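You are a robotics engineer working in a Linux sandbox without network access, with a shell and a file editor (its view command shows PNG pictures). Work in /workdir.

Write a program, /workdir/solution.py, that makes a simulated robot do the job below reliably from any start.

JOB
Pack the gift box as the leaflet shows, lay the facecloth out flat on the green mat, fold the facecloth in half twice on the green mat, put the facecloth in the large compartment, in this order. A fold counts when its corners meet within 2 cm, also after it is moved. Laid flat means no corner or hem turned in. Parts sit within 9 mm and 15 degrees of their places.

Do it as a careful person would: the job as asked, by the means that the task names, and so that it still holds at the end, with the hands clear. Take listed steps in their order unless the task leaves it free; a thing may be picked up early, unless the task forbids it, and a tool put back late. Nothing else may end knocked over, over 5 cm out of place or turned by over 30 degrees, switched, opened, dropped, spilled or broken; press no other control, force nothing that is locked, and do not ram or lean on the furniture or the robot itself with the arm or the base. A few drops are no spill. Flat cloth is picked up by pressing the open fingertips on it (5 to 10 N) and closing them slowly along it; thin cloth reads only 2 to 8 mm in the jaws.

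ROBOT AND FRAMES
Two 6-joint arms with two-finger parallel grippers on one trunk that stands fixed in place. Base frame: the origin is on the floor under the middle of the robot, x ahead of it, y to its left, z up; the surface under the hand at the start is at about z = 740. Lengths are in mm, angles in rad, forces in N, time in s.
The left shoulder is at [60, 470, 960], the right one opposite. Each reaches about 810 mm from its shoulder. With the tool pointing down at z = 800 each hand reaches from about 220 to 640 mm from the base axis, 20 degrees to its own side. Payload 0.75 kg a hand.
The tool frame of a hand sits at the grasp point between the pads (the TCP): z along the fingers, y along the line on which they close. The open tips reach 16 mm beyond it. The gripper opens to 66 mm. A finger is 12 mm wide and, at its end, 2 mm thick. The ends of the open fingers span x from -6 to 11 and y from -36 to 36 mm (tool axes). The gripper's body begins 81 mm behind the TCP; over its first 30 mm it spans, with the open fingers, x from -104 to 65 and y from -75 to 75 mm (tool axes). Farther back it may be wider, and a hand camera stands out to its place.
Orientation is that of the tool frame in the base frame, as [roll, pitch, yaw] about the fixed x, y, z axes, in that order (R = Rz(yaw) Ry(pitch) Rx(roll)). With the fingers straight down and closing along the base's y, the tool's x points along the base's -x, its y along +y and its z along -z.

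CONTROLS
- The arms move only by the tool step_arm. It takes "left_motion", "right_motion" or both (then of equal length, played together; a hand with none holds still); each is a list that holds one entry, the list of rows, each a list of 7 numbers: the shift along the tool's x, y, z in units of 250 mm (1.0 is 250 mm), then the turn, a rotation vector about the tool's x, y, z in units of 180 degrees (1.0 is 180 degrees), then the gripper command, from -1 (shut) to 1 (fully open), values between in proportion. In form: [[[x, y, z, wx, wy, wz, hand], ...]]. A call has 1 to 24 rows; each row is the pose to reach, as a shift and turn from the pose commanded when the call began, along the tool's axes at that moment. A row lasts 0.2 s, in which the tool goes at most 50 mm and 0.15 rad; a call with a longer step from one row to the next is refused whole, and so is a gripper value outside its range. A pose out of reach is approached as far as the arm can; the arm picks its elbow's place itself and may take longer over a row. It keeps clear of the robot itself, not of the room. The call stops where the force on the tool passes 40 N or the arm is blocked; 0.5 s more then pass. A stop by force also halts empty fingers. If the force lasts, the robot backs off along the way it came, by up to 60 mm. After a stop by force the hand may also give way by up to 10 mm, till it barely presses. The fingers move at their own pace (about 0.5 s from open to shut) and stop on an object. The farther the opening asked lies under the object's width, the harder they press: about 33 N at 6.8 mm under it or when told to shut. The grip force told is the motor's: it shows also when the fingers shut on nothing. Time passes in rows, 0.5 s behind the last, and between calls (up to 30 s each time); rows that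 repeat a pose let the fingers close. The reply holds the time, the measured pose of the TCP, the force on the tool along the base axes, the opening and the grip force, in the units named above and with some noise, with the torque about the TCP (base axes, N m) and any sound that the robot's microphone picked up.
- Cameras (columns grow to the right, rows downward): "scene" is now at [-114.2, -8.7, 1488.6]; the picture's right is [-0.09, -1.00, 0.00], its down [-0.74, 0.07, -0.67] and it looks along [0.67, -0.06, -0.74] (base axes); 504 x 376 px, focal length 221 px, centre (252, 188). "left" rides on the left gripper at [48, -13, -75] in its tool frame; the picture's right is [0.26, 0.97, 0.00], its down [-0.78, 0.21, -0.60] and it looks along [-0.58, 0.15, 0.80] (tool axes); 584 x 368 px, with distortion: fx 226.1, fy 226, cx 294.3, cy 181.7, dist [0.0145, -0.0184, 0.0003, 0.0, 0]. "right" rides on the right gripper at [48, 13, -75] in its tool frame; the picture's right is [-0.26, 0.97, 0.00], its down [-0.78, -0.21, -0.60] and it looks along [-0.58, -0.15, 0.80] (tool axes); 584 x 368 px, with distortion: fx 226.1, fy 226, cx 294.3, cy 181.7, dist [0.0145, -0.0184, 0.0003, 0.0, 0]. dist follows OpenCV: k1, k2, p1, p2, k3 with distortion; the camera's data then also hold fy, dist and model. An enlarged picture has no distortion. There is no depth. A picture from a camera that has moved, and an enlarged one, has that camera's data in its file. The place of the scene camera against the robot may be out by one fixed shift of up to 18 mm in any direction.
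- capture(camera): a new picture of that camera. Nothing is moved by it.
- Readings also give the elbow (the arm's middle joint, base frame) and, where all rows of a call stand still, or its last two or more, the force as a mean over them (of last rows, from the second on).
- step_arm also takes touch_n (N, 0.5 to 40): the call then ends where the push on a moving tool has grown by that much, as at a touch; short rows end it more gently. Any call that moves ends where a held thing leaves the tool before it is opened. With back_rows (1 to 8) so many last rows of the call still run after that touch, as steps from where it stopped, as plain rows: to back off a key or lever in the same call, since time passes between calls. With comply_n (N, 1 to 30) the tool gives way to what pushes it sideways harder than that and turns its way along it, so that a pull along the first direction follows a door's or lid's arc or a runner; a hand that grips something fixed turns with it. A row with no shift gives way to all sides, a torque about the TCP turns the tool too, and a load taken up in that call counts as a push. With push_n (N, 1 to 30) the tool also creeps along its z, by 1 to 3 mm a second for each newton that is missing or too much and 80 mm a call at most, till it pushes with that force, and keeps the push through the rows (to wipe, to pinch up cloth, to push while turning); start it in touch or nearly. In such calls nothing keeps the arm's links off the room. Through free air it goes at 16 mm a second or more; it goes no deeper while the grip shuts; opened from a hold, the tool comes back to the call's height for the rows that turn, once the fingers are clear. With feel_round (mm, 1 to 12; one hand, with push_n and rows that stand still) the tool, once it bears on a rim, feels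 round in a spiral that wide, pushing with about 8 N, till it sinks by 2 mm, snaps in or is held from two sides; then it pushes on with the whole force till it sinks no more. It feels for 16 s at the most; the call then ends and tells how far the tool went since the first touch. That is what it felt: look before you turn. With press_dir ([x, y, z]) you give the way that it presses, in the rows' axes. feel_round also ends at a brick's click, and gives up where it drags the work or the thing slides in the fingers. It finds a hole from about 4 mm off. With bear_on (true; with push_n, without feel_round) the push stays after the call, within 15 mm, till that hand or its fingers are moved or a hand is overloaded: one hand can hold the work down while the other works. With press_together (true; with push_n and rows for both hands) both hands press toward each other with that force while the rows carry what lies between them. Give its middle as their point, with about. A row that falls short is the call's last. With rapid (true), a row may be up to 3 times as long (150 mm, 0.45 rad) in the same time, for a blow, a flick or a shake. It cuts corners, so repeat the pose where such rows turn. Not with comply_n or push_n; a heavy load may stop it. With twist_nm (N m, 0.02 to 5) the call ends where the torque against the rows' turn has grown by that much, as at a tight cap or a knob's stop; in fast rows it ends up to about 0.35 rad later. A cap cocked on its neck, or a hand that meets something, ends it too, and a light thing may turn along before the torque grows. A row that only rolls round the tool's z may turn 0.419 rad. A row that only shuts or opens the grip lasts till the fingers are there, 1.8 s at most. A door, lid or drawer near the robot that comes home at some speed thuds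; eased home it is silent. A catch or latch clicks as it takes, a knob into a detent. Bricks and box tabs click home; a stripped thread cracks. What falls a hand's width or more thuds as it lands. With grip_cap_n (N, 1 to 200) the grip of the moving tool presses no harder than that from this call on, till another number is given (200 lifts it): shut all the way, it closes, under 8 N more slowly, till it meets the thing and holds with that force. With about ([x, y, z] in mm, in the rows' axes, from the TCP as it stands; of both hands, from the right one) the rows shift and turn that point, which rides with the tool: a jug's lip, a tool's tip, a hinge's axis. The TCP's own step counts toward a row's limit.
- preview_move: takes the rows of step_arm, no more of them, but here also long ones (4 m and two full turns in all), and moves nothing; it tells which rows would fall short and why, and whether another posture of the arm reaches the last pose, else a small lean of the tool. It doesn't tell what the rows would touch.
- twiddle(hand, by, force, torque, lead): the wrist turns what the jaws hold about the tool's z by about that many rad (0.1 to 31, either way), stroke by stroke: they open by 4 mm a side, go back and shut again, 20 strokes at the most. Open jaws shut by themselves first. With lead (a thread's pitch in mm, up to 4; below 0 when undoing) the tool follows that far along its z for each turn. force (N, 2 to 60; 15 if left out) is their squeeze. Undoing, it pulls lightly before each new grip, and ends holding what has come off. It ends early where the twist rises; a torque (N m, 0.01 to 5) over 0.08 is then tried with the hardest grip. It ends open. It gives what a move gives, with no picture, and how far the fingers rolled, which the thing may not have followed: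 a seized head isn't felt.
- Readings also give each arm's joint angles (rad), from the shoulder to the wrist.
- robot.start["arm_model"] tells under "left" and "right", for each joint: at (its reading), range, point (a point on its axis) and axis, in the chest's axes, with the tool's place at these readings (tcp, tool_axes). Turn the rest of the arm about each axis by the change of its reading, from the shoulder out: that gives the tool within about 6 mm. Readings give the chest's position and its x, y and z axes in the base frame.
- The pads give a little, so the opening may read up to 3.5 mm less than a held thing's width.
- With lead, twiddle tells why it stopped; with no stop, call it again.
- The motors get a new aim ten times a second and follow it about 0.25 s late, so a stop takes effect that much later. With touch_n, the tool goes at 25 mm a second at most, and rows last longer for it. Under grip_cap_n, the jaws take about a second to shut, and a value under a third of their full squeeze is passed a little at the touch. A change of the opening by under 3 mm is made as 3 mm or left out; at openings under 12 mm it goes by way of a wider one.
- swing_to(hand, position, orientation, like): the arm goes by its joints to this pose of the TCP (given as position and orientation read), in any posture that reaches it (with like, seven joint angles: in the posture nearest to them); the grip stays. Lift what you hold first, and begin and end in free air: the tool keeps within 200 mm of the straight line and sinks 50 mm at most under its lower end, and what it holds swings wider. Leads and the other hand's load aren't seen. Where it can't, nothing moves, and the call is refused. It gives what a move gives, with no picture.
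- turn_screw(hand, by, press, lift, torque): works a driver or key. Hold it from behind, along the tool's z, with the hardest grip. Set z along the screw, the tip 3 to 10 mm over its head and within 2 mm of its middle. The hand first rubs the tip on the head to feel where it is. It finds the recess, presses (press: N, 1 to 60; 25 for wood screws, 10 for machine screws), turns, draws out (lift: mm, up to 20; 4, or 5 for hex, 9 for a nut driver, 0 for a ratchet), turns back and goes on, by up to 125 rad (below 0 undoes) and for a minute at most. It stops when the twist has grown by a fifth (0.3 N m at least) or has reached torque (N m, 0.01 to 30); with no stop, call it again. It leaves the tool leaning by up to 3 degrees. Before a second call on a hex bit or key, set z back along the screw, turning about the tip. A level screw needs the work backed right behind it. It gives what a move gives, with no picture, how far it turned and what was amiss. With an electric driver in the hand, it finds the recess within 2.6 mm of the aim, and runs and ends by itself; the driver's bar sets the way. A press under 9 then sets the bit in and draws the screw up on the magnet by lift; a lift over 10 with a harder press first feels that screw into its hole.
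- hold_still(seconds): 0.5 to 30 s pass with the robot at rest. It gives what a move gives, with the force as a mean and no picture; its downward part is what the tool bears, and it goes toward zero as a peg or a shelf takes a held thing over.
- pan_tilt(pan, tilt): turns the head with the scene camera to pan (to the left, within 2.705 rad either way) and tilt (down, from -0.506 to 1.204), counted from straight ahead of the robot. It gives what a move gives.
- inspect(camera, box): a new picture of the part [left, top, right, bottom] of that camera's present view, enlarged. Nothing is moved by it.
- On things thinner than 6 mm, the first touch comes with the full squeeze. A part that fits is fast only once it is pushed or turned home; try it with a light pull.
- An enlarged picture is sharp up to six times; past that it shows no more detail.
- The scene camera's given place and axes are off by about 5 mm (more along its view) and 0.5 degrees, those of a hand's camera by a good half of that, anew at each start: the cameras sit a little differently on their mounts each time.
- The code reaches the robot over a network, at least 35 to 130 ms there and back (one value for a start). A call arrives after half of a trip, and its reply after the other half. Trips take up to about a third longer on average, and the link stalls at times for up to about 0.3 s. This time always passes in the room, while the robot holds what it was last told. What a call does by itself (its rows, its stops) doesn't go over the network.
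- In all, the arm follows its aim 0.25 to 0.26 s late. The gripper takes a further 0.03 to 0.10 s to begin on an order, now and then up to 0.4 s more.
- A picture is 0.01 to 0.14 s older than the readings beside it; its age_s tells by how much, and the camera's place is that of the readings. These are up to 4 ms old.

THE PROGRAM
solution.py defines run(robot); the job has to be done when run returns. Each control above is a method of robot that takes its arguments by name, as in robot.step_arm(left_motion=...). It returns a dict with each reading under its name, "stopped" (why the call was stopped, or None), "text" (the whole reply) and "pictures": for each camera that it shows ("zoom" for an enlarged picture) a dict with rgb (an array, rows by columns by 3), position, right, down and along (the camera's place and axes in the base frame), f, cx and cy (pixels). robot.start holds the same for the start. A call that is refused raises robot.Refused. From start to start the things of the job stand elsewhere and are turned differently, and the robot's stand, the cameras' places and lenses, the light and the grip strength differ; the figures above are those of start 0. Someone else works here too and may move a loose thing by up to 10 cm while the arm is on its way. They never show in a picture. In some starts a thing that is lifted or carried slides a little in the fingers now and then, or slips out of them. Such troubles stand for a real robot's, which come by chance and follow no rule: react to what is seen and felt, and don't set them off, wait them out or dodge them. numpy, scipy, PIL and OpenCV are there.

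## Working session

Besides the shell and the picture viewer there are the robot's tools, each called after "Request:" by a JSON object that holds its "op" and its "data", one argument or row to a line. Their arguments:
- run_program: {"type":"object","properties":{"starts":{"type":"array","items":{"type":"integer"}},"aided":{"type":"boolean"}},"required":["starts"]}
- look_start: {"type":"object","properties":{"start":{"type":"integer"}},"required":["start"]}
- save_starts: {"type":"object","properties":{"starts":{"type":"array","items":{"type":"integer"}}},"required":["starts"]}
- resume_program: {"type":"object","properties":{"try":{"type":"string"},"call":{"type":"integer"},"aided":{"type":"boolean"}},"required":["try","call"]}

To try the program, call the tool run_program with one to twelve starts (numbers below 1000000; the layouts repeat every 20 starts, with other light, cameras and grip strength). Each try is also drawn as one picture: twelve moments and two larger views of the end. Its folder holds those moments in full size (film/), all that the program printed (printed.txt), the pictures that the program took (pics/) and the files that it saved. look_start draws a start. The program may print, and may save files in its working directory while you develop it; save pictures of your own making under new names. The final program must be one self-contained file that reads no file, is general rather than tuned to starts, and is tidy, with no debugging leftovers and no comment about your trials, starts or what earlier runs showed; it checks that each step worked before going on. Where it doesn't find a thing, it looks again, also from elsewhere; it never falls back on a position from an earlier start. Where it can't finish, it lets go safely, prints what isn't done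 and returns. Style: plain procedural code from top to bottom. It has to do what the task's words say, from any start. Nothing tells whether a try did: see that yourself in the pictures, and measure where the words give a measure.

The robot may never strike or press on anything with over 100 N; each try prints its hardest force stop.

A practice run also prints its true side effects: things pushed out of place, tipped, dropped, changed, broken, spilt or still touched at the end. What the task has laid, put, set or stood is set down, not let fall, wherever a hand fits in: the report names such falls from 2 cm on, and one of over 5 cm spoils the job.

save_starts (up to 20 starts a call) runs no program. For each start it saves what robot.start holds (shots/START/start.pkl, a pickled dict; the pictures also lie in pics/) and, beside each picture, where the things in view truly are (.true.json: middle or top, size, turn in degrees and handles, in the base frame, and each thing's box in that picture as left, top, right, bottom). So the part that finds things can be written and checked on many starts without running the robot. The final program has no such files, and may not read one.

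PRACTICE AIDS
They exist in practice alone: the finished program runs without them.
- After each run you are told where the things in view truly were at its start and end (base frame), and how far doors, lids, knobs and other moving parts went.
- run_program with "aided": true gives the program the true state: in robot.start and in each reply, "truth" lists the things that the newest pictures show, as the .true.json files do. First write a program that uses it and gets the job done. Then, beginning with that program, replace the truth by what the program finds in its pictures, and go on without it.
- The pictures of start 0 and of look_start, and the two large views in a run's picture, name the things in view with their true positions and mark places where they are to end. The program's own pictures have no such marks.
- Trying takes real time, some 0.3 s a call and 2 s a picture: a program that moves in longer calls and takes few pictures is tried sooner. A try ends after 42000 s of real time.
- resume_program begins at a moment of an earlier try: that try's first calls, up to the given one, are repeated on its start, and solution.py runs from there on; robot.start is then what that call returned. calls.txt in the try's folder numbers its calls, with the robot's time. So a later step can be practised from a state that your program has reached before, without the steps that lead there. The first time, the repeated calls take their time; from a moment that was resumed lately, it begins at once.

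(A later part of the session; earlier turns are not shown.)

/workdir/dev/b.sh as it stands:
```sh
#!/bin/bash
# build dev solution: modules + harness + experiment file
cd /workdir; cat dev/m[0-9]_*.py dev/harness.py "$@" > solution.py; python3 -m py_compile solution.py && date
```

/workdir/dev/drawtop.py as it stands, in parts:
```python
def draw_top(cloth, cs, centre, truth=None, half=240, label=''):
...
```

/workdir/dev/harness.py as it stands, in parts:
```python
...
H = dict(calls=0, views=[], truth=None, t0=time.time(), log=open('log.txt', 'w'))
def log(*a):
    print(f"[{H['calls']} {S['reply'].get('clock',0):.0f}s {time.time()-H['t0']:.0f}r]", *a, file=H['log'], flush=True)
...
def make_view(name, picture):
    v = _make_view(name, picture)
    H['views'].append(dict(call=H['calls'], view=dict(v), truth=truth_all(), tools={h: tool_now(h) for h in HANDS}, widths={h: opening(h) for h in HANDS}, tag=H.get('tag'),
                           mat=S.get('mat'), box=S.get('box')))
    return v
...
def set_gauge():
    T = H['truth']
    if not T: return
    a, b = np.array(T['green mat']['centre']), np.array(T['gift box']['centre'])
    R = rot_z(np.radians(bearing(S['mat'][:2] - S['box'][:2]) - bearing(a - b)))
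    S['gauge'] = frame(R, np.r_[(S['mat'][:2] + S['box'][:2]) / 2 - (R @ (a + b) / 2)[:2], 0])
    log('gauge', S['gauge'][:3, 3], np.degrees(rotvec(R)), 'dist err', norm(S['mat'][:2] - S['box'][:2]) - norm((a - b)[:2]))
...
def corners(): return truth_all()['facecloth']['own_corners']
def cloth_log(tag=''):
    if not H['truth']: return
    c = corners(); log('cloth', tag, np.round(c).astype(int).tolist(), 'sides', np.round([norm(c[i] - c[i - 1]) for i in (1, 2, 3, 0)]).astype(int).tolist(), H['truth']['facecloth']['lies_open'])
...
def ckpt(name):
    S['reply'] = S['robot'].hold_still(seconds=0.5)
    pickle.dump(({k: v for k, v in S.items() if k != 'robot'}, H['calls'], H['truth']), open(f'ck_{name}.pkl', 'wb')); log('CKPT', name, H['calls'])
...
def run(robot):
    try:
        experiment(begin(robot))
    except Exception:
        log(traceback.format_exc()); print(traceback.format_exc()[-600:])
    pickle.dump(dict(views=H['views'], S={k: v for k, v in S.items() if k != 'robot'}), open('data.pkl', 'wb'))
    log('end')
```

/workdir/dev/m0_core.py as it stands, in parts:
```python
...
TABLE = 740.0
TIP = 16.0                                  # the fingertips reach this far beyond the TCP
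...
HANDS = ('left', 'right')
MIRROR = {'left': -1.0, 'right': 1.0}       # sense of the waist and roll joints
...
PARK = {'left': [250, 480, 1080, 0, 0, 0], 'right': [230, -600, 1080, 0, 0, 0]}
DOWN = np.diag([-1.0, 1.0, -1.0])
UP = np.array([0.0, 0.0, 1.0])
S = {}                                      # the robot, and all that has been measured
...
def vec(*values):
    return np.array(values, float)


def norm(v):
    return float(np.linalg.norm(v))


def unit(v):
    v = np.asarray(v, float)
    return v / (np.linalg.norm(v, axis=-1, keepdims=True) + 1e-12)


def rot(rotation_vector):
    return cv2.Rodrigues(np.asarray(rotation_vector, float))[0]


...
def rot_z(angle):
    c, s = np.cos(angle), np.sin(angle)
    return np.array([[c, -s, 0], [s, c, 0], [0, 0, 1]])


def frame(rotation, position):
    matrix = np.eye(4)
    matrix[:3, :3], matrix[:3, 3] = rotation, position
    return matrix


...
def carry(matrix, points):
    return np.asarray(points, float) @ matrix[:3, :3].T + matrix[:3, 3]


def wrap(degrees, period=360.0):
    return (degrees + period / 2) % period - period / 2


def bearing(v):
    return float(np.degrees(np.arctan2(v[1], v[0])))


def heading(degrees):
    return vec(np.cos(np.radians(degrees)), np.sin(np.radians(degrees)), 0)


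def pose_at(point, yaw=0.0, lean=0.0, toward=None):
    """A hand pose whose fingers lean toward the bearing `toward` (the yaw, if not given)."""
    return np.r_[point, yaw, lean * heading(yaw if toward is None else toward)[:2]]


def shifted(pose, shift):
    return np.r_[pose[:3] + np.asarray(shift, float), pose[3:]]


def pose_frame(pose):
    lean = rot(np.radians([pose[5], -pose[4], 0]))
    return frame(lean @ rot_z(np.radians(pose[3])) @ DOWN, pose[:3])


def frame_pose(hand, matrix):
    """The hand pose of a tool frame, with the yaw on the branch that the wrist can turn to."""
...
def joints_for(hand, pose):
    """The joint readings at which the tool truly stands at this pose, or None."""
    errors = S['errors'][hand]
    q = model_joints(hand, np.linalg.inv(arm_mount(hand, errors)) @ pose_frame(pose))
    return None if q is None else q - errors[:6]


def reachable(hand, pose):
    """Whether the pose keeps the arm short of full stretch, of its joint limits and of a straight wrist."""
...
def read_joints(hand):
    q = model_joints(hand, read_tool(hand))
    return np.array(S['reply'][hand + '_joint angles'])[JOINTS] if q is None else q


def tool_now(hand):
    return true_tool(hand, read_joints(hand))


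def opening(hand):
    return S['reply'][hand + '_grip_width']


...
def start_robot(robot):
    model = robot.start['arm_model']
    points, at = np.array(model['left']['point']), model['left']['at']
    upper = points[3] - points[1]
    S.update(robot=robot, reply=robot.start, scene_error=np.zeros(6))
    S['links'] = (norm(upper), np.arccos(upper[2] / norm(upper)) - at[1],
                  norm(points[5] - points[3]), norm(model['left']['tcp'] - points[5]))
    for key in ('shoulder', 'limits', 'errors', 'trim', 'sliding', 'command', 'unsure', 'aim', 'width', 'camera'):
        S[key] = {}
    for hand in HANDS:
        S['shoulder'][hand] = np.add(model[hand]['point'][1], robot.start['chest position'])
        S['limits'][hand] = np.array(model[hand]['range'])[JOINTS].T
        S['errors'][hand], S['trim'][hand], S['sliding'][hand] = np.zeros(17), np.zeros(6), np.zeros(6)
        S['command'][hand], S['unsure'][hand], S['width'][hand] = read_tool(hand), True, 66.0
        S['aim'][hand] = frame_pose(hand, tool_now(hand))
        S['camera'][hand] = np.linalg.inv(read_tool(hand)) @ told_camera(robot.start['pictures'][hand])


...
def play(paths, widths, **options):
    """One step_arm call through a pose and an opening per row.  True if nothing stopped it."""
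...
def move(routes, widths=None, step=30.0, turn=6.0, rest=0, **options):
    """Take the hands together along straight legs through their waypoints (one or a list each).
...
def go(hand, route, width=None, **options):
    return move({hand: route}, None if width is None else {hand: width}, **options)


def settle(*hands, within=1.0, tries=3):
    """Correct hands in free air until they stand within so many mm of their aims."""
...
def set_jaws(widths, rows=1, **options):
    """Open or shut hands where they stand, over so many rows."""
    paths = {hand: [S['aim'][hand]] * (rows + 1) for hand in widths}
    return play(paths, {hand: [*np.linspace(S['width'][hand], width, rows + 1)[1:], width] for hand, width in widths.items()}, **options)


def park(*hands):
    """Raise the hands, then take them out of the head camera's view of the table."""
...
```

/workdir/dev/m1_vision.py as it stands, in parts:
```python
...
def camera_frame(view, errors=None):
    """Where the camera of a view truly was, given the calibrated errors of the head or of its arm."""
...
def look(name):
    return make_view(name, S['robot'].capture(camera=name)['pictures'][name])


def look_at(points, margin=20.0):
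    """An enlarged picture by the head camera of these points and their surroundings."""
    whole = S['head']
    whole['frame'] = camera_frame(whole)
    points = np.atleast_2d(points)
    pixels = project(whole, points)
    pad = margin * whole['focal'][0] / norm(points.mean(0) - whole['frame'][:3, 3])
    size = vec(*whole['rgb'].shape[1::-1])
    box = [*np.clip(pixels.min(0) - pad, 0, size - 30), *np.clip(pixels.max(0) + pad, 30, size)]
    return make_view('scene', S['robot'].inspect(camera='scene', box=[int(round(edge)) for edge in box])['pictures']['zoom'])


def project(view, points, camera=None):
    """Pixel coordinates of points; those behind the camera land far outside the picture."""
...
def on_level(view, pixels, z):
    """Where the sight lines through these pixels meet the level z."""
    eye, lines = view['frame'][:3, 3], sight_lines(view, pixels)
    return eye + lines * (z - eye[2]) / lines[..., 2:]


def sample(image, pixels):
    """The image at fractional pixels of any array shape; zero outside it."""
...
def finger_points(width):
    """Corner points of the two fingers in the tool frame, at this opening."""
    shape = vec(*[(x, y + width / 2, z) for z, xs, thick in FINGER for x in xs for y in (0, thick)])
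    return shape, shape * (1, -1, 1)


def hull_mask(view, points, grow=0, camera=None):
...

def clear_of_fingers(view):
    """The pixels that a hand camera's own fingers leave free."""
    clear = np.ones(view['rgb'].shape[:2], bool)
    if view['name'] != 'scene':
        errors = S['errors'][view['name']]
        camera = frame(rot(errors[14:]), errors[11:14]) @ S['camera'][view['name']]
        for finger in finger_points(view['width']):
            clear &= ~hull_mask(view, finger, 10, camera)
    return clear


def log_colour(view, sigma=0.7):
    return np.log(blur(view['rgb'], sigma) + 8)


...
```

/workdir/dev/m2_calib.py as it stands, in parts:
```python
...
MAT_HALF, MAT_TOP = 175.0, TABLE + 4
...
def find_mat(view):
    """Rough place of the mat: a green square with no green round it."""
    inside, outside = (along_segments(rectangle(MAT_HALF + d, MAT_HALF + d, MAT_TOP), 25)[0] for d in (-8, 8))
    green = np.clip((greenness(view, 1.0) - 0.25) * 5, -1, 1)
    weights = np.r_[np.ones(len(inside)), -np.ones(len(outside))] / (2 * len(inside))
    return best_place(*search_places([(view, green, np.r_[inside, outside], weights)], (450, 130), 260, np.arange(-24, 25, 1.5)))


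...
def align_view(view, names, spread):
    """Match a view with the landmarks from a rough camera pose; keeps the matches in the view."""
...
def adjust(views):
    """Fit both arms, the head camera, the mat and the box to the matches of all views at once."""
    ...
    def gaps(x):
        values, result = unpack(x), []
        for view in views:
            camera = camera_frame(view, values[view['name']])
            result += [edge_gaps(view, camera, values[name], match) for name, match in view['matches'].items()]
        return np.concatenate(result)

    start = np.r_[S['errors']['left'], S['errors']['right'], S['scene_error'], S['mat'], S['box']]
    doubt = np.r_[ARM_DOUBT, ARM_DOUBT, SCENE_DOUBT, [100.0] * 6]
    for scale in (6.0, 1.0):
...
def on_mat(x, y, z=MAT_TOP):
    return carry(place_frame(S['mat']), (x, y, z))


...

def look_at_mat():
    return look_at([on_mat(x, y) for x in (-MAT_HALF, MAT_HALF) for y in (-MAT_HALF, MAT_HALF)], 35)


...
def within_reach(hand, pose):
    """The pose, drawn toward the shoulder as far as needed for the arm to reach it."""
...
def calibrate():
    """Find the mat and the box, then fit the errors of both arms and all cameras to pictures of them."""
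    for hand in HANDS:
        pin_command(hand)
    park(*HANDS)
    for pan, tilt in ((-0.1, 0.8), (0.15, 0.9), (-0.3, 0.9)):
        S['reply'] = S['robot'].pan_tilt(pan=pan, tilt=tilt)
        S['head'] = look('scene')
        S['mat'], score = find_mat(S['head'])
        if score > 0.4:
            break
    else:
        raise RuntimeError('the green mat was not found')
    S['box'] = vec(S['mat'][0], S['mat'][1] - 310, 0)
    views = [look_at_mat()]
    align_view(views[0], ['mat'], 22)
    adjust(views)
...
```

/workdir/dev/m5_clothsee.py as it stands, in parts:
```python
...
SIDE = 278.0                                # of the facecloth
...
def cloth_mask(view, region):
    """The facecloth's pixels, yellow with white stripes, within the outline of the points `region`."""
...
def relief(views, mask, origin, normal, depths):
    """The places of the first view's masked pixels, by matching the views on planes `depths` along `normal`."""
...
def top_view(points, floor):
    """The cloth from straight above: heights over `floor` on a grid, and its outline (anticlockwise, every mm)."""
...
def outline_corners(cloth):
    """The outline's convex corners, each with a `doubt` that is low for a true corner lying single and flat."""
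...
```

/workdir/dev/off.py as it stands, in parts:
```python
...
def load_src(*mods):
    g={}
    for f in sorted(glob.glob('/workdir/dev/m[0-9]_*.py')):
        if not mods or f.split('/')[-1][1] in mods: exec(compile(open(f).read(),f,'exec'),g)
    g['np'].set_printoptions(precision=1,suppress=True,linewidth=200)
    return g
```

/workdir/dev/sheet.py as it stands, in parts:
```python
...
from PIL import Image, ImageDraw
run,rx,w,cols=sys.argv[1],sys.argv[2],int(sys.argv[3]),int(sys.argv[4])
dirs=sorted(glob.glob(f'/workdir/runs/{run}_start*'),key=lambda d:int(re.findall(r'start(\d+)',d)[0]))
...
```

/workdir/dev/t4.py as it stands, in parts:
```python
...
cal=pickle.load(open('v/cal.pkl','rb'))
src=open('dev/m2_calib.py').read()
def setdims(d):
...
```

View /workdir/v/a.png

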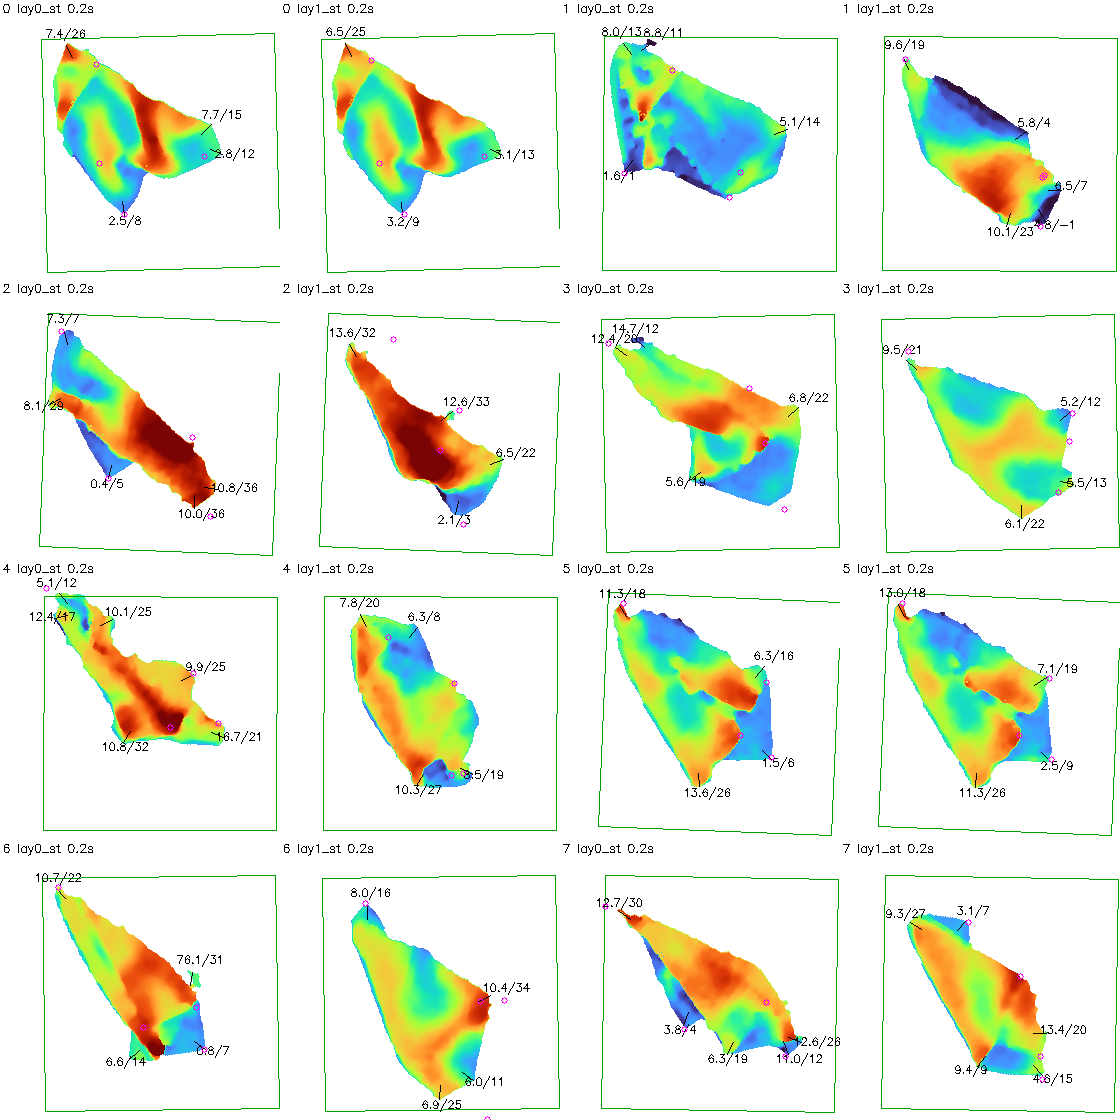

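```bash
cd /workdir/dev; python3 - <<'EOF'
import re
s=open('m1_vision.py').read()
s=s.replace('''def look_at(points, margin=20.0):
    """An enlarged picture by the head camera of these points and their surroundings."""
    whole = S['head']
    whole['frame'] = camera_frame(whole)
''','''def look_at(points, margin=20.0, name='scene'):
    """An enlarged picture of these points and their surroundings."""
    whole = dict(S['whole'][name])
    if name != 'scene':
        whole['joints'] = read_joints(name)
    whole['frame'] = camera_frame(whole)
''')
s=s.replace('''make_view('scene', S['robot'].inspect(camera='scene', box''','''make_view(name, S['robot'].inspect(camera=name, box''')
s=s.replace('''    return make_view(name, S['robot'].capture(camera=name)['pictures'][name])
''','''    S['whole'][name] = make_view(name, S['robot'].capture(camera=name)['pictures'][name])
    return S['whole'][name]
''')
s+='''

def camera_mount(hand):
    errors = S['errors'][hand]
    return frame(rot(errors[14:]), errors[11:14]) @ S['camera'][hand]


def camera_pose(hand, eye, target, yaw, dip=17.0):
    """The hand pose that puts its camera at `eye`, with the target `dip` degrees off the fingers' line toward their gap."""
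    mount, turn = camera_mount(hand)[:3, 3], rot_z(np.radians(yaw)) @ DOWN
    gaze, wanted = turn @ unit(vec(-np.tan(np.radians(dip)), -mount[1] / 91, 1)), unit(target - eye)
    turn = rot(unit(np.cross(gaze, wanted)) * np.arccos(np.clip(gaze @ wanted, -1, 1))) @ turn
    return frame_pose(hand, frame(turn, eye - turn @ mount))


def free_margin(hand, pose, points):
    """By how many pixels the points would keep off the picture's edge and the open fingers."""
    view = dict(S['whole'][hand], width=66.0)
    if 'room' not in S['whole'][hand]:
        S['whole'][hand]['room'] = ndimage.distance_transform_edt(np.pad(clear_of_fingers(view, 4), 1))[1:-1, 1:-1]
    return float(sample(S['whole'][hand]['room'], project(view, points, pose_frame(pose) @ camera_mount(hand))).min())
'''
s=s.replace('def clear_of_fingers(view):','def clear_of_fingers(view, margin=10):')
s=s.replace('''        errors = S['errors'][view['name']]
        camera = frame(rot(errors[14:]), errors[11:14]) @ S['camera'][view['name']]
        for finger in finger_points(view['width']):
            clear &= ~hull_mask(view, finger, 10, camera)''','''        for finger in finger_points(view['width']):
            clear &= ~hull_mask(view, finger, margin, camera_mount(view['name']))''')
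open('m1_vision.py','w').write(s)
s=open('m0_core.py').read()
s=s.replace("'aim', 'width', 'camera'):","'aim', 'width', 'camera', 'whole', 'mat_tint'):")
open('m0_core.py','w').write(s)
s=open('m2_calib.py').read()
s=s.replace("""        S['head'] = look('scene')
        S['mat'], score = find_mat(S['head'])""","""        S['mat'], score = find_mat(look('scene'))""")
s=s.replace("""    for view in views:
        align_view(view, list(view['matches']), 4)
    return adjust(views)""","""    for view in views:
        align_view(view, list(view['matches']), 4)
    for name in ('scene', *HANDS):
        tints = np.concatenate([np.diff(log_colour(view), axis=2)[hull_mask(view, mat_corners(-10)) & view['clear']]
                                for view in views if view['name'] == name])
        S['mat_tint'][name] = np.median(tints[tints[:, 0] > np.percentile(tints[:, 0], 40)], axis=0)
    return adjust(views)""")
s=s.replace("""def look_at_mat():
    return look_at([on_mat(x, y) for x in (-MAT_HALF, MAT_HALF) for y in (-MAT_HALF, MAT_HALF)], 35)
""","""def mat_corners(beyond=0.0, z=MAT_TOP):
    return np.array([on_mat(x * (MAT_HALF + beyond), y * (MAT_HALF + beyond), z) for x in (-1, 1) for y in (-1, 1)])
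""").replace("look_at_mat()","look_at(mat_corners(), 35)")
open('m2_calib.py','w').write(s)
EOF
cat >> m5_clothsee.py <<'EOF'


def table_region():
    """The space in which the cloth may lie: the mat, the table to its left, and a little more."""
    return np.array([on_mat(x, y, z) for x in (-215, 260) for y in (-215, 330) for z in (TABLE, TABLE + 70)])


def rough_outline(region):
    """Points round the cloth as the head camera sees it, taken to lie on the mat."""
    view = look_at(region, 0)
    mask = cloth_mask(view, region)
    if mask.sum() < 300:
        raise RuntimeError('the facecloth was not found')
    rim = cv2.findContours(mask.astype(np.uint8), cv2.RETR_EXTERNAL, cv2.CHAIN_APPROX_NONE)[0][0][::6, 0]
    return on_level(view, rim, MAT_TOP + 6)


def survey_poses(hand, points):
    """Three hand poses, as near and as steep as may be, from which all these points are seen."""
    target = (points.min(axis=0) + points.max(axis=0)) / 2
    out = unit((target - S['shoulder'][hand]) * (1, 1, 0))
    side, options = np.cross(UP, out), []
    for reach, slant, turn, dip in itertools.product((280, 340, 400, 460, 520, 580), (5, 15, 25, 33), (0, -30, 30, -60, 60), (13, 17, 21, 25)):
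        eye = target + reach * (np.cos(np.radians(slant)) * UP - np.sin(np.radians(slant)) * out)
        eyes = [eye + reach * (a * side - b * out) for a, b in ((0.14, 0.05), (0, 0), (-0.1, 0.11))]
        pose = camera_pose(hand, eye, target, bearing(out) + turn, dip)
        if reachable(hand, pose):
            cost = reach + 5 * slant + abs(turn) / 2 + 30 * max(0, 12 - free_margin(hand, pose, points))
            options.append((cost, eyes, bearing(out) + turn, dip))
    for _, eyes, yaw, dip in sorted(options, key=lambda option: option[0]):
        poses = [camera_pose(hand, eye, target, yaw, dip) for eye in eyes]
        if all(reachable(hand, pose) for pose in poses):
            return poses
    raise RuntimeError('the facecloth lies out of reach')


def survey_cloth(hand='left'):
    """Look at the lying cloth from three places and return its top view."""
    rough, views = rough_outline(table_region()), []
    for pose in survey_poses(hand, rough):
        go(hand, pose, 66, step=40, turn=7.5, rest=2)
        views.append(look_at(rough, 60, hand))
        told = views[-1]['frame']
        close, found = align_view(views[-1], ['mat'], 4)
        if close < max(40, 0.7 * found):
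            views[-1]['frame'] = told
    views = views[1:] + views[:1]
    mask = cloth_mask(views[0], np.r_[table_region()])
    cloth = top_view(relief(views, mask, on_mat(0, 0), UP, np.arange(-9, 100, 1.5)), MAT_TOP)
    cloth['corners'] = outline_corners(cloth)
    return cloth
EOF
cat > m6_cloth.py <<'EOF'


# ---------------------------------------------------------------- handling the cloth

def tips_now(hand):
    return carry(tool_now(hand), (0, 0, TIP))


def tips_pose(point, yaw, lean):
    """The hand pose with the fingertips at this point; `lean` is a level vector in degrees."""
    pose = np.r_[point, yaw, lean[:2]]
    return shifted(pose, -TIP * pose_frame(pose)[:3, 2])


def outward(hand, point):
    return unit((point[:3] - S['shoulder'][hand]) * (1, 1, 0))


def hold_pose(hand, point, yaw, lean=(0, 0, 0)):
    """A pose with the fingertips at this point that leans outward as far as the arm's reach calls for."""
    for extra in sorted(range(-30, 85, 2), key=abs):
        pose = tips_pose(point, yaw, lean + extra * outward(hand, point))
        if reachable(hand, pose):
            return pose
    raise RuntimeError(f'the {hand} hand cannot reach {np.round(point)}')


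def pinch_pose(hand, point, across, prefer=0.0):
    """A pose with both fingertips down at the point, closing at right angles to the bearing `across` if it can.

    `prefer` is the wished yaw, counted from the arm's own bearing.  None if the point is out of reach.
    """
    out, options = bearing(outward(hand, point)), []
    for half_turn, swerve, lean in itertools.product((0, 180), (0, -10, 10, -20, 20, -30, 30, -45, 45, -60, 60), range(-30, 46, 3)):
        yaw = out + wrap(across + half_turn + swerve - out)
        options.append((2 * abs(swerve) + abs(lean) + abs(yaw - out - prefer) / 6, yaw, lean))
    for _, yaw, lean in sorted(options):
        pose = tips_pose(point + 6 * abs(np.sin(np.radians(lean))) * UP, yaw, lean * heading(yaw))
        if reachable(hand, pose) and reachable(hand, shifted(pose, 60 * UP)):
            return pose
    return None


def holds_cloth(hand):
    return opening(hand) > 0.7


def squeeze(hand):
    """Make sure that shut jaws press with their full force."""
    for _ in range(3):
        if S['reply'][hand + '_finger_force'] > 15:
            return
        set_jaws({hand: 0})


def pinch(hand, pose, height, width=34.0, force=6.0):
    """Press the open fingertips on cloth that lies so high over the pose, and shut them slowly."""
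    above = shifted(pose, (height + 45) * UP)
    go(hand, [within_reach(hand, shifted(above, 60 * UP)), above], width, step=40, turn=7.5)
    settle(hand, within=2, tries=1)
    go(hand, shifted(pose, (min(height, 8) + 2) * UP), step=12)
    down = (pose_frame(pose)[:3, :3].T @ -UP).tolist()
    widths = [width] * 3 + [*np.linspace(width, 10, 5)[1:], 0, 0, 0]
    play({hand: [S['aim'][hand]] * len(widths)}, {hand: widths}, push_n=force, press_dir=down)
    squeeze(hand)
    go(hand, shifted(S['aim'][hand], 35 * UP), step=12)
    squeeze(hand)
    return holds_cloth(hand)


def pinch_corner(hand, corner, prefer=0.0, inset=28.0):
    """Pinch a corner of the outline; remembers which way the cloth leaves the fingers."""
    pose = pinch_pose(hand, corner['tip'] + inset * corner['inward'], bearing(corner['inward']), prefer)
    S['body'][hand] = wrap(bearing(corner['inward']) - pose[3])
    return pinch(hand, pose, corner['height'])


def yaw_for(hand, body_bearing, point):
    """The yaw at which the held cloth leaves the fingers toward this bearing, within the wrist's range."""
    out = bearing(outward(hand, point))
    return out + np.clip(wrap(body_bearing - S['body'][hand] - out), -140, 140)


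def lowest_corner(near):
    """Look at the hanging cloth from the right: its lowest point, and the points just above that."""
    region = np.array([near + (x, y, z) for x in (-110, 110) for y in (-110, 110) for z in (-45, 190)])
    views = []
    for shift in ((-35, 0, 15), (0, 0, 0), (35, 0, 15)):
        go('right', pose_at(near + shift + vec(0, -175, 0), 90, 90), 66, rest=2)
        views.append(look_at(region, 0, 'right'))
    views = views[1:] + views[:1]
    mask = cloth_mask(views[0], region)
    if mask.sum() < 300:
        return None
    points = relief(views, mask, near, vec(0, 1, 0), np.arange(-110, 120, 2.0))
    bottom = np.sort(points[:, 2])[4]
    return points[points[:, 2] < bottom + 40], bottom


def take_lowest_corner():
    """The left hand lifts the cloth clear, and the right one takes the corner that hangs lowest."""
    near = vec(S['box'][0] - 85, S['mat'][1] - 100, TABLE + 150)
    yaw = S['aim']['left'][3]
    rise = tips_now('left') * (1, 1, 0) + (MAT_TOP + 200) * UP
    yaw_up = np.clip(yaw, -120, 20)
    go('left', [hold_pose('left', rise, yaw), hold_pose('left', near + 375 * UP, yaw_up)], step=35)
    go('right', [pose_at(near + vec(0, -230, 110), 60, 30, 90), pose_at(near + vec(-35, -185, 40), 90, 80)], 66, step=40, turn=7.5)
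    for _ in range(3):
        seen = lowest_corner(near) if holds_cloth('left') else None
        if seen is None:
            return False
        points, bottom = seen
        if bottom < near[2] + 50:
            break
        go('left', hold_pose('left', tips_now('left') + (near[2] - bottom) * UP, yaw_up), rest=4)
    grip = np.r_[points[abs(points[:, 2] - bottom - 20) < 8].mean(axis=0)[:2], bottom + 22]
    H['grip'] = grip
    go('right', pose_at(grip + vec(0, -80, 0), 90, 90))
    settle('right', within=2, tries=1)
    go('right', pose_at(grip + vec(0, 6, 0), 90, 90), step=15, rest=1)
    set_jaws({'right': 0}, 3)
    squeeze('right')
    S['body']['right'] = 0.0
    return holds_cloth('right') and holds_cloth('left')


def lay_pair(span, drop, finish=-135.0, right_y=-140.0):
    """With the cloth stretched between the hands, drag it down onto the mat toward the robot."""
    def pair(x, z):
        points = {'right': on_mat(x, right_y, MAT_TOP + z), 'left': on_mat(x, right_y + span, MAT_TOP + z)}
        return {hand: hold_pose(hand, point, yaw_for(hand, -90 * -MIRROR[hand], point), 15 * heading(90 * MIRROR[hand]))
                for hand, point in points.items()}

    far = finish + drop - 15
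    start = pair(far - 60, drop + 50)
    middle = {hand: (S['aim'][hand] + start[hand]) / 2 for hand in HANDS}
    move({hand: [middle[hand], start[hand]] for hand in HANDS}, step=25, turn=5)
    move(pair(far, drop + 20), step=20, rest=3)
    H['tag'] = 'tent'; look_at([tips_now('left'), tips_now('right'), on_mat(0, 0)], 60); cloth_log('tent')
    path = [pair(far - 15, drop - 25), pair((far + finish) / 2, drop / 2), pair(finish + 25, 35), pair(finish, 10)]
    move({hand: [poses[hand] for poses in path] for hand in HANDS}, step=18)
    return all(holds_cloth(hand) for hand in HANDS)


def let_go(*hands, away=(-20, 0, 0)):
    set_jaws({hand: 30 for hand in hands}, 2)
    move({hand: [shifted(S['aim'][hand], vec(*away) + 12 * UP), within_reach(hand, shifted(S['aim'][hand], vec(*away) + 110 * UP))] for hand in hands}, step=20)
EOF
cat > x_common.py <<'EOF'

def snapmat(tag):
    H['tag'] = tag; v = look_at(mat_corners(), 70); cloth_log(tag); H['tag'] = None; return v
def calib_or_resume(resumed):
    if not resumed:
        log('calib', calibrate()); set_gauge(); S['body'] = {}; ckpt('cal')
_survey = survey_cloth
def survey_cloth(hand='left'):
    H['tag'] = 'sv'; c = _survey(hand); H['tag'] = None
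    H.setdefault('tops', []).append(dict(call=H['calls'], cloth=c, truth=corners() if H['truth'] else None))
    log('survey area %.2f' % (c['area'] / SIDE ** 2), [(np.round(k['tip'][:2]).astype(int).tolist(), round(k['doubt'], 1), round(k['height'])) for k in c['corners'][:5]])
    return c
def grip_log(tag):
    c = corners()
    log(tag, {h: (opening(h), S['reply'][h + '_finger_force'], np.round(np.linalg.norm(c - tips_now(h), axis=1)).astype(int).tolist()) for h in HANDS if S['width'][h] < 5})
EOF
sed -i "s/pickle.dump(dict(views=H\['views'\], /pickle.dump(dict(views=H['views'], tops=H.get('tops'), /" harness.py
cat > x3.py <<'EOF'
def experiment(resumed):
    calib_or_resume(resumed)
    snapmat('start')
    cloth = survey_cloth()
    for corner in sorted(cloth['corners'], key=lambda c: -norm(c['tip'] - cloth['middle']))[:2]:
        corner = dict(corner, inward=unit(cloth['middle'] - corner['tip']))
        if pinch_corner('left', corner, inset=20): break
    snapmat('pinched'); grip_log('first')
    H['tag'] = 'air'; ok = take_lowest_corner(); log('air', ok, H.get('grip'))
    H['tag'] = 'took'; look_at([tips_now('left'), tips_now('right')], 70); cloth_log(); grip_log('took')
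    if not ok: return
    span = norm(tips_now('left') - tips_now('right')); log('span', span)
    log('lay', lay_pair(span * 0.96, 230)); let_go('left'); park('left'); snapmat('tri'); grip_log('tri'); ckpt('tri')
    cloth = survey_cloth(); held = tips_now('right')
    options = [c for c in cloth['corners'] if 200 < norm(c['tip'] - held) < 290]
    if not options: return log('no apex')
    ok = pinch_corner('left', options[0]); snapmat('apex'); grip_log('apex')
    if not ok: return
    log('lay', lay_pair(238, 265)); let_go(*HANDS); park(*HANDS); snapmat('square'); survey_cloth(); ckpt('square')
EOF
cat > tops.py <<'EOF'
# usage: tops.py run cols [starts] -> v/a.png of the surveys
from off import *
import os,re
if os.path.exists('/workdir/v/a.png'): os.remove('/workdir/v/a.png')
g=load_src(); globals().update(g); exec(open('/workdir/dev/drawtop.py').read())
run,cols=sys.argv[1],int(sys.argv[2]); outs=[]
for d in sorted(glob.glob(f'/workdir/runs/{run}_start*'),key=lambda d:int(re.findall(r'start(\d+)',d)[0])):
    st=re.findall(r'start(\d+)',d)[0]
    if len(sys.argv)>3 and st not in sys.argv[3].split(','): continue
    D=pickle.load(open(d+'/data.pkl','rb')); S.update(D['S'])
    row=[draw_top(t['cloth'],t['cloth']['corners'],on_mat(0,15),t['truth'],210,f"{st} c{t['call']}") for t in D['tops'] or []]
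    outs+=row+([np.full((280,280,3),255,np.uint8)]*(-len(row)%cols) if cols>0 else [])
cols=abs(cols); outs+=[np.full((280,280,3),255,np.uint8)]*(-len(outs)%cols)
from PIL import Image
Image.fromarray(np.vstack([np.hstack(outs[k:k+cols]) for k in range(0,len(outs),cols)])).save('/workdir/v/a.png')
EOF
sed -i "s#^run,rx,w,cols#import os\nif os.path.exists('/workdir/v/a.png'): os.remove('/workdir/v/a.png')\nrun,rx,w,cols#" sheet.py
cat > t8.py <<'EOF'
from off import *
g=load_src(); globals().update(g)
for st in (0,3,5):
    D=pickle.load(open(f'/workdir/runs/008_start{st}/data.pkl','rb')); S.update(D['S'])
    near = vec(S['box'][0] - 85, S['mat'][1] - 100, TABLE + 150)
    for p in [PARK['right'],pose_at(near + vec(0, -230, 110), 60, 30, 90), pose_at(near + vec(-35, -185, 40), 90, 80),pose_at(near + vec(35, -175, 0), 90, 90),pose_at(near + vec(0, 10, 0), 90, 90),pose_at(near + vec(-40, 50, 0), 90, 90)]:
        p=np.array(p,float); q=joints_for('right',p); print(st,p,None if q is None else np.degrees(q),reachable('right',p))
    print(hold_pose('left', near + 375 * UP, 0))
EOF
python3 t8.py
```

```text
0 [ 230. -600. 1080.    0.    0.    0.] [-36.6 -27.7 112.9  -1.9  93.9 -36.1] True
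0 [ 362.2 -232.8 1000.    60.     0.    30. ] [ 25.2  -2.6 110.1  29.2  61.5 -46.5] True
0 [ 327.2 -187.8  930.    90.     0.    80. ] [  18.8   16.6  136.2  100.2   71.7 -152. ] True
0 [ 397.2 -177.8  890.    90.     0.    90. ] [  16.3   37.   119.3  102.9   82.7 -156.2] True
0 [362.2   7.2 890.   90.    0.   90. ] [  43.4   42.5  104.2  126.3   67.1 -153.4] True
0 [322.2  47.2 890.   90.    0.   90. ] [  51.3   42.7  103.7  134.1   63.6 -156.3] True
[ 355.6    7.5 1275.3    0.    26.9  -42.1]
3 [ 230. -600. 1080.    0.    0.    0.] [-37.5 -26.8 112.4   0.   93.7 -32.2] True
3 [ 413.1 -201.  1000.    60.     0.    30. ] [ 25.5   8.2  96.5  30.5  63.7 -40. ] True
3 [ 378.1 -156.   930.    90.     0.    80. ] [  20.5   23.3  122.9  101.5   70.1 -140.9] True
3 [ 448.1 -146.   890.    90.     0.    90. ] [  18.1   42.6  104.8  105.3   80.1 -143.2] True
3 [413.1  39.  890.   90.    0.   90. ] [  41.6   49.4   87.7  123.1   63.  -139.8] True
3 [373.1  79.  890.   90.    0.   90. ] [  48.5   49.3   87.8  129.6   59.3 -142.9] True
[ 405.4   38.6 1275.3    0.    31.3  -39. ]
5 [ 230. -600. 1080.    0.    0.    0.] [-36.7 -27.5 112.6  -1.7  95.  -34.7] True
5 [ 364.9 -100.7 1000.    60.     0.    30. ] [ 41.9  11.2  92.4  24.7  58.4 -26.6] True
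5 [329.9 -55.7 930.   90.    0.   80. ] [  39.4   24.1  121.1  116.8   60.4 -147. ] True
5 [399.9 -45.7 890.   90.    0.   90. ] [  34.    42.5  104.8  117.8   72.8 -149.7] True
5 [364.9 139.3 890.   90.    0.   90. ] [  53.8   55.6   74.   129.3   52.  -142.1] True
5 [324.9 179.3 890.   90.    0.   90. ] [  59.9   57.5   69.8  134.6   47.  -144.3] True
[ 359.2  135.6 1278.6    0.    21.3  -23.8]
```

```bash
cd /workdir; sed -i 's/, 90, 90)/, 75, 90, 90)/g; s/, 90, 80)\]/, 75, 80, 90)]/' dev/m6_cloth.py; grep -n "75, [89]0" dev/m6_cloth.py | cut -c1-150; dev/b.sh dev/x_common.py dev/x3.py
```

```text
89:        go('right', pose_at(near + shift + vec(0, -175, 0), 75, 90, 90), 66, rest=2)
107:    go('right', [pose_at(near + vec(0, -230, 110), 60, 30, 90), pose_at(near + vec(-35, -185, 40), 75, 80, 90)], 66, step=40, turn=7.5)
118:    go('right', pose_at(grip + vec(0, -80, 0), 75, 90, 90))
120:    go('right', pose_at(grip + vec(0, 6, 0), 75, 90, 90), step=15, rest=1)
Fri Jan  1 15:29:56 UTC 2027
```

Request:
{"op": "run_program", "data": {
  "starts": [0,1,3,5],
  "aided": true
}}

```text
start 0: the program ran to its end; ended at 177 s after 108 calls; force stops 0; side effects: face towel is still touched; picture: runs/009_start0/film.png
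truly, at the start (base frame, mm): gift box middle [451.0, -225.0, 760.0], turned -90.0 degrees; squid can middle [551.0, -403.0, 790.0], turned -120.0 degrees; meat loaf can middle [382.0, -421.0, 790.0], turned -83.0 degrees; bean can middle [462.0, -380.0, 790.0], turned 61.0 degrees; soap pack middle [494.0, -493.0, 790.0], turned -87.0 degrees; candle pack middle [337.0, -525.0, 801.0], turned -93.0 degrees; coffee pack middle [580.0, -493.0, 791.0], turned -88.0 degrees; biscuit pack middle [429.0, -528.0, 796.0], turned 3.0 degrees; facecloth middle [440.0, 68.0, 768.0], its own corners [[410.0, 137.0, 756.0], [469.0, 82.0, 746.0], [485.0, 137.0, 767.0], [342.0, -16.0, 747.0]], 21% lying open; green mat top [446.0, 97.0, 744.0], turned -89.0 degrees; large compartment top [384.0, -225.0, 743.0], turned -90.0 degrees; green mat middle [446.0, 97.0, 742.0], turned -89.0 degrees; gift goods board middle [451.0, -445.0, 743.0], turned -90.0 degrees
truly, at the end (base frame, mm): gift box middle [451.0, -225.0, 760.0], turned -90.0 degrees; squid can middle [551.0, -403.0, 790.0], turned -120.0 degrees; meat loaf can middle [382.0, -421.0, 790.0], turned -83.0 degrees; bean can middle [462.0, -380.0, 790.0], turned 61.0 degrees; soap pack middle [494.0, -493.0, 790.0], turned -87.0 degrees; candle pack middle [337.0, -525.0, 801.0], turned -93.0 degrees; coffee pack middle [580.0, -493.0, 791.0], turned -88.0 degrees; biscuit pack middle [429.0, -528.0, 796.0], turned 3.0 degrees; facecloth middle [348.0, 109.0, 758.0], its own corners [[413.0, 49.0, 747.0], [338.0, -63.0, 750.0], [394.0, 99.0, 777.0], [226.0, 199.0, 742.0]], 38% lying open; green mat top [446.0, 97.0, 744.0], turned -89.0 degrees; large compartment top [384.0, -225.0, 743.0], turned -90.0 degrees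; green mat middle [446.0, 97.0, 742.0], turned -89.0 degrees; gift goods board middle [451.0, -445.0, 743.0], turned -90.0 degrees

start 1: the program ran to its end; ended at 105 s after 66 calls; force stops 0; side effects: face towel is still touched; picture: runs/009_start1/film.png
truly, at the start (base frame, mm): gift box middle [451.0, -175.0, 760.0], turned -90.0 degrees; squid can middle [551.0, -353.0, 790.0], turned -120.0 degrees; meat loaf can middle [319.0, -369.0, 790.0], turned 129.0 degrees; bean can middle [417.0, -413.0, 790.0], turned 167.0 degrees; soap pack middle [513.0, -437.0, 790.0], turned 15.0 degrees; candle pack middle [455.0, -528.0, 795.0], turned -26.0 degrees; coffee pack middle [580.0, -443.0, 791.0], turned -88.0 degrees; biscuit pack middle [372.0, -530.0, 790.0], turned 26.0 degrees; facecloth middle [493.0, 79.0, 767.0], its own corners [[404.0, 138.0, 747.0], [523.0, 97.0, 746.0], [498.0, 157.0, 763.0], [429.0, -39.0, 747.0]], 24% lying open; green mat top [456.0, 135.0, 744.0], turned -90.0 degrees; large compartment top [384.0, -175.0, 743.0], turned -90.0 degrees; gift goods board middle [451.0, -395.0, 743.0], turned -90.0 degrees; green mat middle [456.0, 135.0, 742.0], turned -90.0 degrees
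truly, at the end (base frame, mm): gift box middle [451.0, -175.0, 760.0], turned -90.0 degrees; squid can middle [551.0, -353.0, 790.0], turned -120.0 degrees; meat loaf can middle [319.0, -369.0, 790.0], turned 129.0 degrees; bean can middle [417.0, -413.0, 790.0], turned 167.0 degrees; soap pack middle [513.0, -437.0, 790.0], turned 15.0 degrees; candle pack middle [455.0, -528.0, 795.0], turned -26.0 degrees; biscuit pack middle [372.0, -530.0, 790.0], turned 26.0 degrees; facecloth middle [372.0, 66.0, 1128.0], its own corners [[345.0, 114.0, 1009.0], [412.0, 74.0, 956.0], [316.0, 25.0, 1129.0], [370.0, 49.0, 1198.0]], 13% lying open; green mat top [456.0, 135.0, 744.0], turned -90.0 degrees; large compartment top [384.0, -175.0, 743.0], turned -90.0 degrees; green mat middle [456.0, 135.0, 742.0], turned -90.0 degrees; gift leaflet middle [774.0, -70.0, 873.0], turned -81.0 degrees

start 3: the program ran to its end; ended at 168 s after 96 calls; force stops 0; side effects: face towel is still touched; picture: runs/009_start3/film.png
truly, at the start (base frame, mm): gift box middle [501.0, -175.0, 760.0], turned -90.0 degrees; squid can middle [601.0, -353.0, 790.0], turned -120.0 degrees; meat loaf can middle [387.0, -356.0, 790.0], turned -44.0 degrees; bean can middle [501.0, -353.0, 790.0], turned -40.0 degrees; soap pack middle [473.0, -478.0, 790.0], turned -32.0 degrees; candle pack middle [369.0, -467.0, 801.0], turned -40.0 degrees; coffee pack middle [630.0, -443.0, 791.0], turned -88.0 degrees; biscuit pack middle [563.0, -525.0, 790.0], turned -93.0 degrees; facecloth middle [492.0, 94.0, 766.0], its own corners [[484.0, 163.0, 755.0], [526.0, 101.0, 746.0], [553.0, 146.0, 759.0], [365.0, 34.0, 751.0]], 23% lying open; green mat top [498.0,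 132.0, 744.0], turned -89.0 degrees; large compartment top [434.0, -175.0, 743.0], turned -90.0 degrees; green mat middle [498.0, 132.0, 742.0], turned -89.0 degrees; gift goods board middle [501.0, -395.0, 743.0], turned -90.0 degrees
truly, at the end (base frame, mm): gift box middle [501.0, -175.0, 760.0], turned -90.0 degrees; squid can middle [601.0, -353.0, 790.0], turned -120.0 degrees; meat loaf can middle [387.0, -356.0, 790.0], turned -44.0 degrees; bean can middle [501.0, -353.0, 790.0], turned -40.0 degrees; soap pack middle [473.0, -478.0, 790.0], turned -32.0 degrees; candle pack middle [369.0, -467.0, 801.0], turned -40.0 degrees; coffee pack middle [630.0, -443.0, 791.0], turned -88.0 degrees; biscuit pack middle [563.0, -525.0, 790.0], turned -93.0 degrees; facecloth middle [417.0, 158.0, 753.0], its own corners [[564.0, 156.0, 747.0], [370.0, -38.0, 759.0], [500.0, 151.0, 746.0], [362.0, 354.0, 743.0]], 51% lying open; green mat top [498.0, 132.0, 744.0], turned -89.0 degrees; large compartment top [434.0, -175.0, 743.0], turned -90.0 degrees; green mat middle [498.0, 132.0, 742.0], turned -89.0 degrees; gift leaflet middle [810.0, -63.0, 873.0], turned -87.0 degrees; orange lead middle [917.0, 222.0, 749.0]; gift goods board middle [501.0, -395.0, 743.0], turned -90.0 degrees; green lead middle [917.0, 284.0, 749.0]

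start 5: the program ran to its end; ended at 102 s after 65 calls; force stops 0; side effects: face towel is still touched; picture: runs/009_start5/film.png
truly, at the start (base frame, mm): gift box middle [451.0, -125.0, 760.0], turned -90.0 degrees; squid can middle [551.0, -303.0, 790.0], turned -120.0 degrees; meat loaf can middle [308.0, -327.0, 790.0], turned 1.0 degrees; bean can middle [451.0, -303.0, 790.0], turned -40.0 degrees; soap pack middle [407.0, -479.0, 784.0], turned -112.0 degrees; candle pack middle [321.0, -411.0, 801.0], turned -161.0 degrees; coffee pack middle [580.0, -393.0, 791.0], turned -88.0 degrees; biscuit pack middle [429.0, -384.0, 796.0], turned -68.0 degrees; facecloth middle [417.0, 147.0, 767.0], its own corners [[412.0, 219.0, 760.0], [452.0, 153.0, 746.0], [485.0, 192.0, 764.0], [286.0, 95.0, 751.0]], 22% lying open; green mat top [441.0, 228.0, 744.0], turned -93.0 degrees; large compartment top [384.0, -125.0, 743.0], turned -90.0 degrees; gift goods board middle [451.0, -345.0, 743.0], turned -90.0 degrees; green mat middle [441.0, 228.0, 742.0], turned -93.0 degrees
truly, at the end (base frame, mm): gift box middle [451.0, -125.0, 760.0], turned -90.0 degrees; squid can middle [551.0, -303.0, 790.0], turned -120.0 degrees; meat loaf can middle [308.0, -327.0, 790.0], turned 1.0 degrees; bean can middle [451.0, -303.0, 790.0], turned -40.0 degrees; soap pack middle [407.0, -479.0, 784.0], turned -112.0 degrees; candle pack middle [321.0, -411.0, 801.0], turned -161.0 degrees; coffee pack middle [580.0, -393.0, 791.0], turned -88.0 degrees; biscuit pack middle [429.0, -384.0, 796.0], turned -68.0 degrees; facecloth middle [381.0, 139.0, 1100.0], its own corners [[304.0, 107.0, 1045.0], [443.0, 146.0, 917.0], [343.0, 96.0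, 1032.0], [335.0, 127.0, 1251.0]], 15% lying open; green mat top [441.0, 228.0, 744.0], turned -93.0 degrees; large compartment top [384.0, -125.0, 743.0], turned -90.0 degrees; green mat middle [441.0, 228.0, 742.0], turned -93.0 degrees; gift leaflet middle [768.0, -23.0, 873.0], turned -88.0 degrees
```

```bash
cd /workdir; for s in 0 1 3 5; do echo == $s; grep -vE "gauge|CKPT|cloth (start|pinched|apex)" runs/009_start$s/log.txt | cut -c1-230; done; python3 dev/sheet.py 009 'pinched|took|tent|tri|apex|square' 260 7
```

```text
== 0
[38 68s 59r] calib 0.1880334345924144
[47 76s 67r] survey area 0.19 [([530, 39], np.float64(12.0), 30), ([483, 139], np.float64(13.6), 38), ([424, 132], np.float64(13.6), 20), ([372, 106], np.float64(16.0), 51), ([338, -13], np.float64(17.7), 34)]
[59 100s 129r] first {'left': (3.6, 8.8, [149, 141, 179, 46])}
[79 125s 192r] air True [377.5 -31.1 916. ]
[80 125s 193r] cloth  [[318, 47, 958], [365, 24, 892], [378, 21, 1050], [368, -49, 1189]] sides [84, 159, 156, 255] 0.13
[80 125s 193r] took {'left': (3.3, 8.3, [273, 332, 175, 62]), 'right': (2.4, 32.9, [91, 45, 135, 273])}
[80 125s 193r] span 304.62823243711756
[84 137s 228r] cloth tent [[475, 55, 832], [512, -53, 965], [513, 99, 908], [557, 232, 959]] sides [175, 162, 149, 233] 0.21
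[85 142s 244r] lay True
[89 150s 282r] cloth tri [[409, 50, 747], [334, -62, 750], [389, 100, 778], [222, 203, 741]] sides [134, 173, 200, 242] 0.38
[89 150s 282r] tri {'right': (2.4, 33.3, [136, 33, 164, 261])}
[97 157s 316r] survey area 0.37 [([223, 203], np.float64(0.4), 4), ([254, 243], np.float64(6.3), 19), ([433, 39], np.float64(6.7), 25), ([336, -71], np.float64(8.7), 12), ([427, 86], np.float64(10.9), 0)]
[104 172s 404r] STOP step_arm stopped in row 3 (left hand): the held thing left the tool; the commanded pose is now the measured one
[108 177s 417r] apex {'left': (0.0, 0.0, [211, 270, 161, 57]), 'right': (2.4, 32.7, [135, 32, 163, 258])}
[108 177s 417r] end
== 1
[38 68s 61r] calib 0.2774680056021522
[47 77s 69r] survey area 0.21 [([414, 1], np.float64(7.4), 21), ([506, 153], np.float64(10.4), 35), ([570, 72], np.float64(14.7), 50), ([411, 90], np.float64(18.3), 43), ([489, -1], np.float64(20.0), 0)]
[53 87s 94r] first {'left': (3.9, 29.5, [166, 149, 184, 48])}
[65 105s 138r] air False [399.1   6.  960.5]
[66 105s 138r] cloth  [[349, 111, 1009], [416, 71, 956], [320, 22, 1129], [374, 46, 1198]] sides [94, 204, 91, 201] 0.13
[66 105s 138r] took {'left': (3.6, 29.9, [268, 316, 144, 69]), 'right': (0.0, 22.7, [107, 46, 184, 237])}
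[66 105s 138r] end
== 3
[38 71s 60r] calib 0.17668982906414582
[47 80s 68r] survey area 0.20 [([366, 47], np.float64(8.5), 25), ([406, 17], np.float64(8.8), 27), ([572, 38], np.float64(12.0), 26), ([498, 155], np.float64(13.6), 6), ([568, 112], np.float64(13.8), 43)]
[54 96s 122r] first {'left': (3.9, 33.1, [152, 151, 191, 30])}
[66 116s 174r] air True [475.3  30.5 931. ]
[67 116s 175r] cloth  [[392, -1, 1017], [470, 43, 903], [345, 26, 1053], [401, 13, 1248]] sides [145, 196, 203, 232] 0.17
[67 116s 175r] took {'left': (3.7, 32.5, [256, 371, 228, 31]), 'right': (2.6, 32.8, [133, 27, 183, 331])}
[67 116s 175r] span 348.3305437659035
[71 125s 201r] cloth tent [[596, 151, 799], [579, -36, 988], [561, 143, 832], [574, 338, 970]] sides [266, 237, 240, 254] 0.21
[72 129s 218r] lay True
[76 138s 243r] cloth tri [[558, 158, 747], [370, -42, 759], [501, 146, 746], [352, 349, 743]] sides [274, 230, 252, 281] 0.52
[76 138s 243r] tri {'right': (2.5, 33.1, [256, 26, 209, 366])}
[84 145s 269r] survey area 0.53 [([558, 159], np.float64(1.5), 9), ([351, 348], np.float64(16.8), 15), ([374, -31], np.float64(24.3), 24)]
[92 163s 350r] STOP step_arm stopped in row 3 (left hand): the held thing left the tool; the commanded pose is now the measured one
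[96 168s 364r] apex {'left': (0.0, 6.7, [57, 261, 66, 271]), 'right': (2.5, 32.8, [257, 26, 209, 367])}
[96 168s 364r] end
== 5
[38 66s 59r] calib 0.17855842978827768
[47 74s 66r] survey area 0.20 [([488, 89], np.float64(10.8), 24), ([289, 110], np.float64(11.2), 32), ([426, 214], np.float64(13.3), 17), ([494, 161], np.float64(14.1), 37), ([368, 215], np.float64(15.9), 46)]
[52 84s 95r] first {'left': (4.7, 32.4, [152, 149, 186, 31])}
[64 102s 160r] air False [406.3  93.7 939.9]
[65 102s 161r] cloth  [[302, 108, 1045], [440, 147, 917], [341, 97, 1032], [333, 128, 1251]] sides [192, 160, 221, 209] 0.15
[65 102s 161r] took {'left': (4.3, 32.6, [227, 354, 233, 34]), 'right': (0.0, 23.2, [144, 55, 110, 315])}
[65 102s 161r] end
(1820, 772)
```

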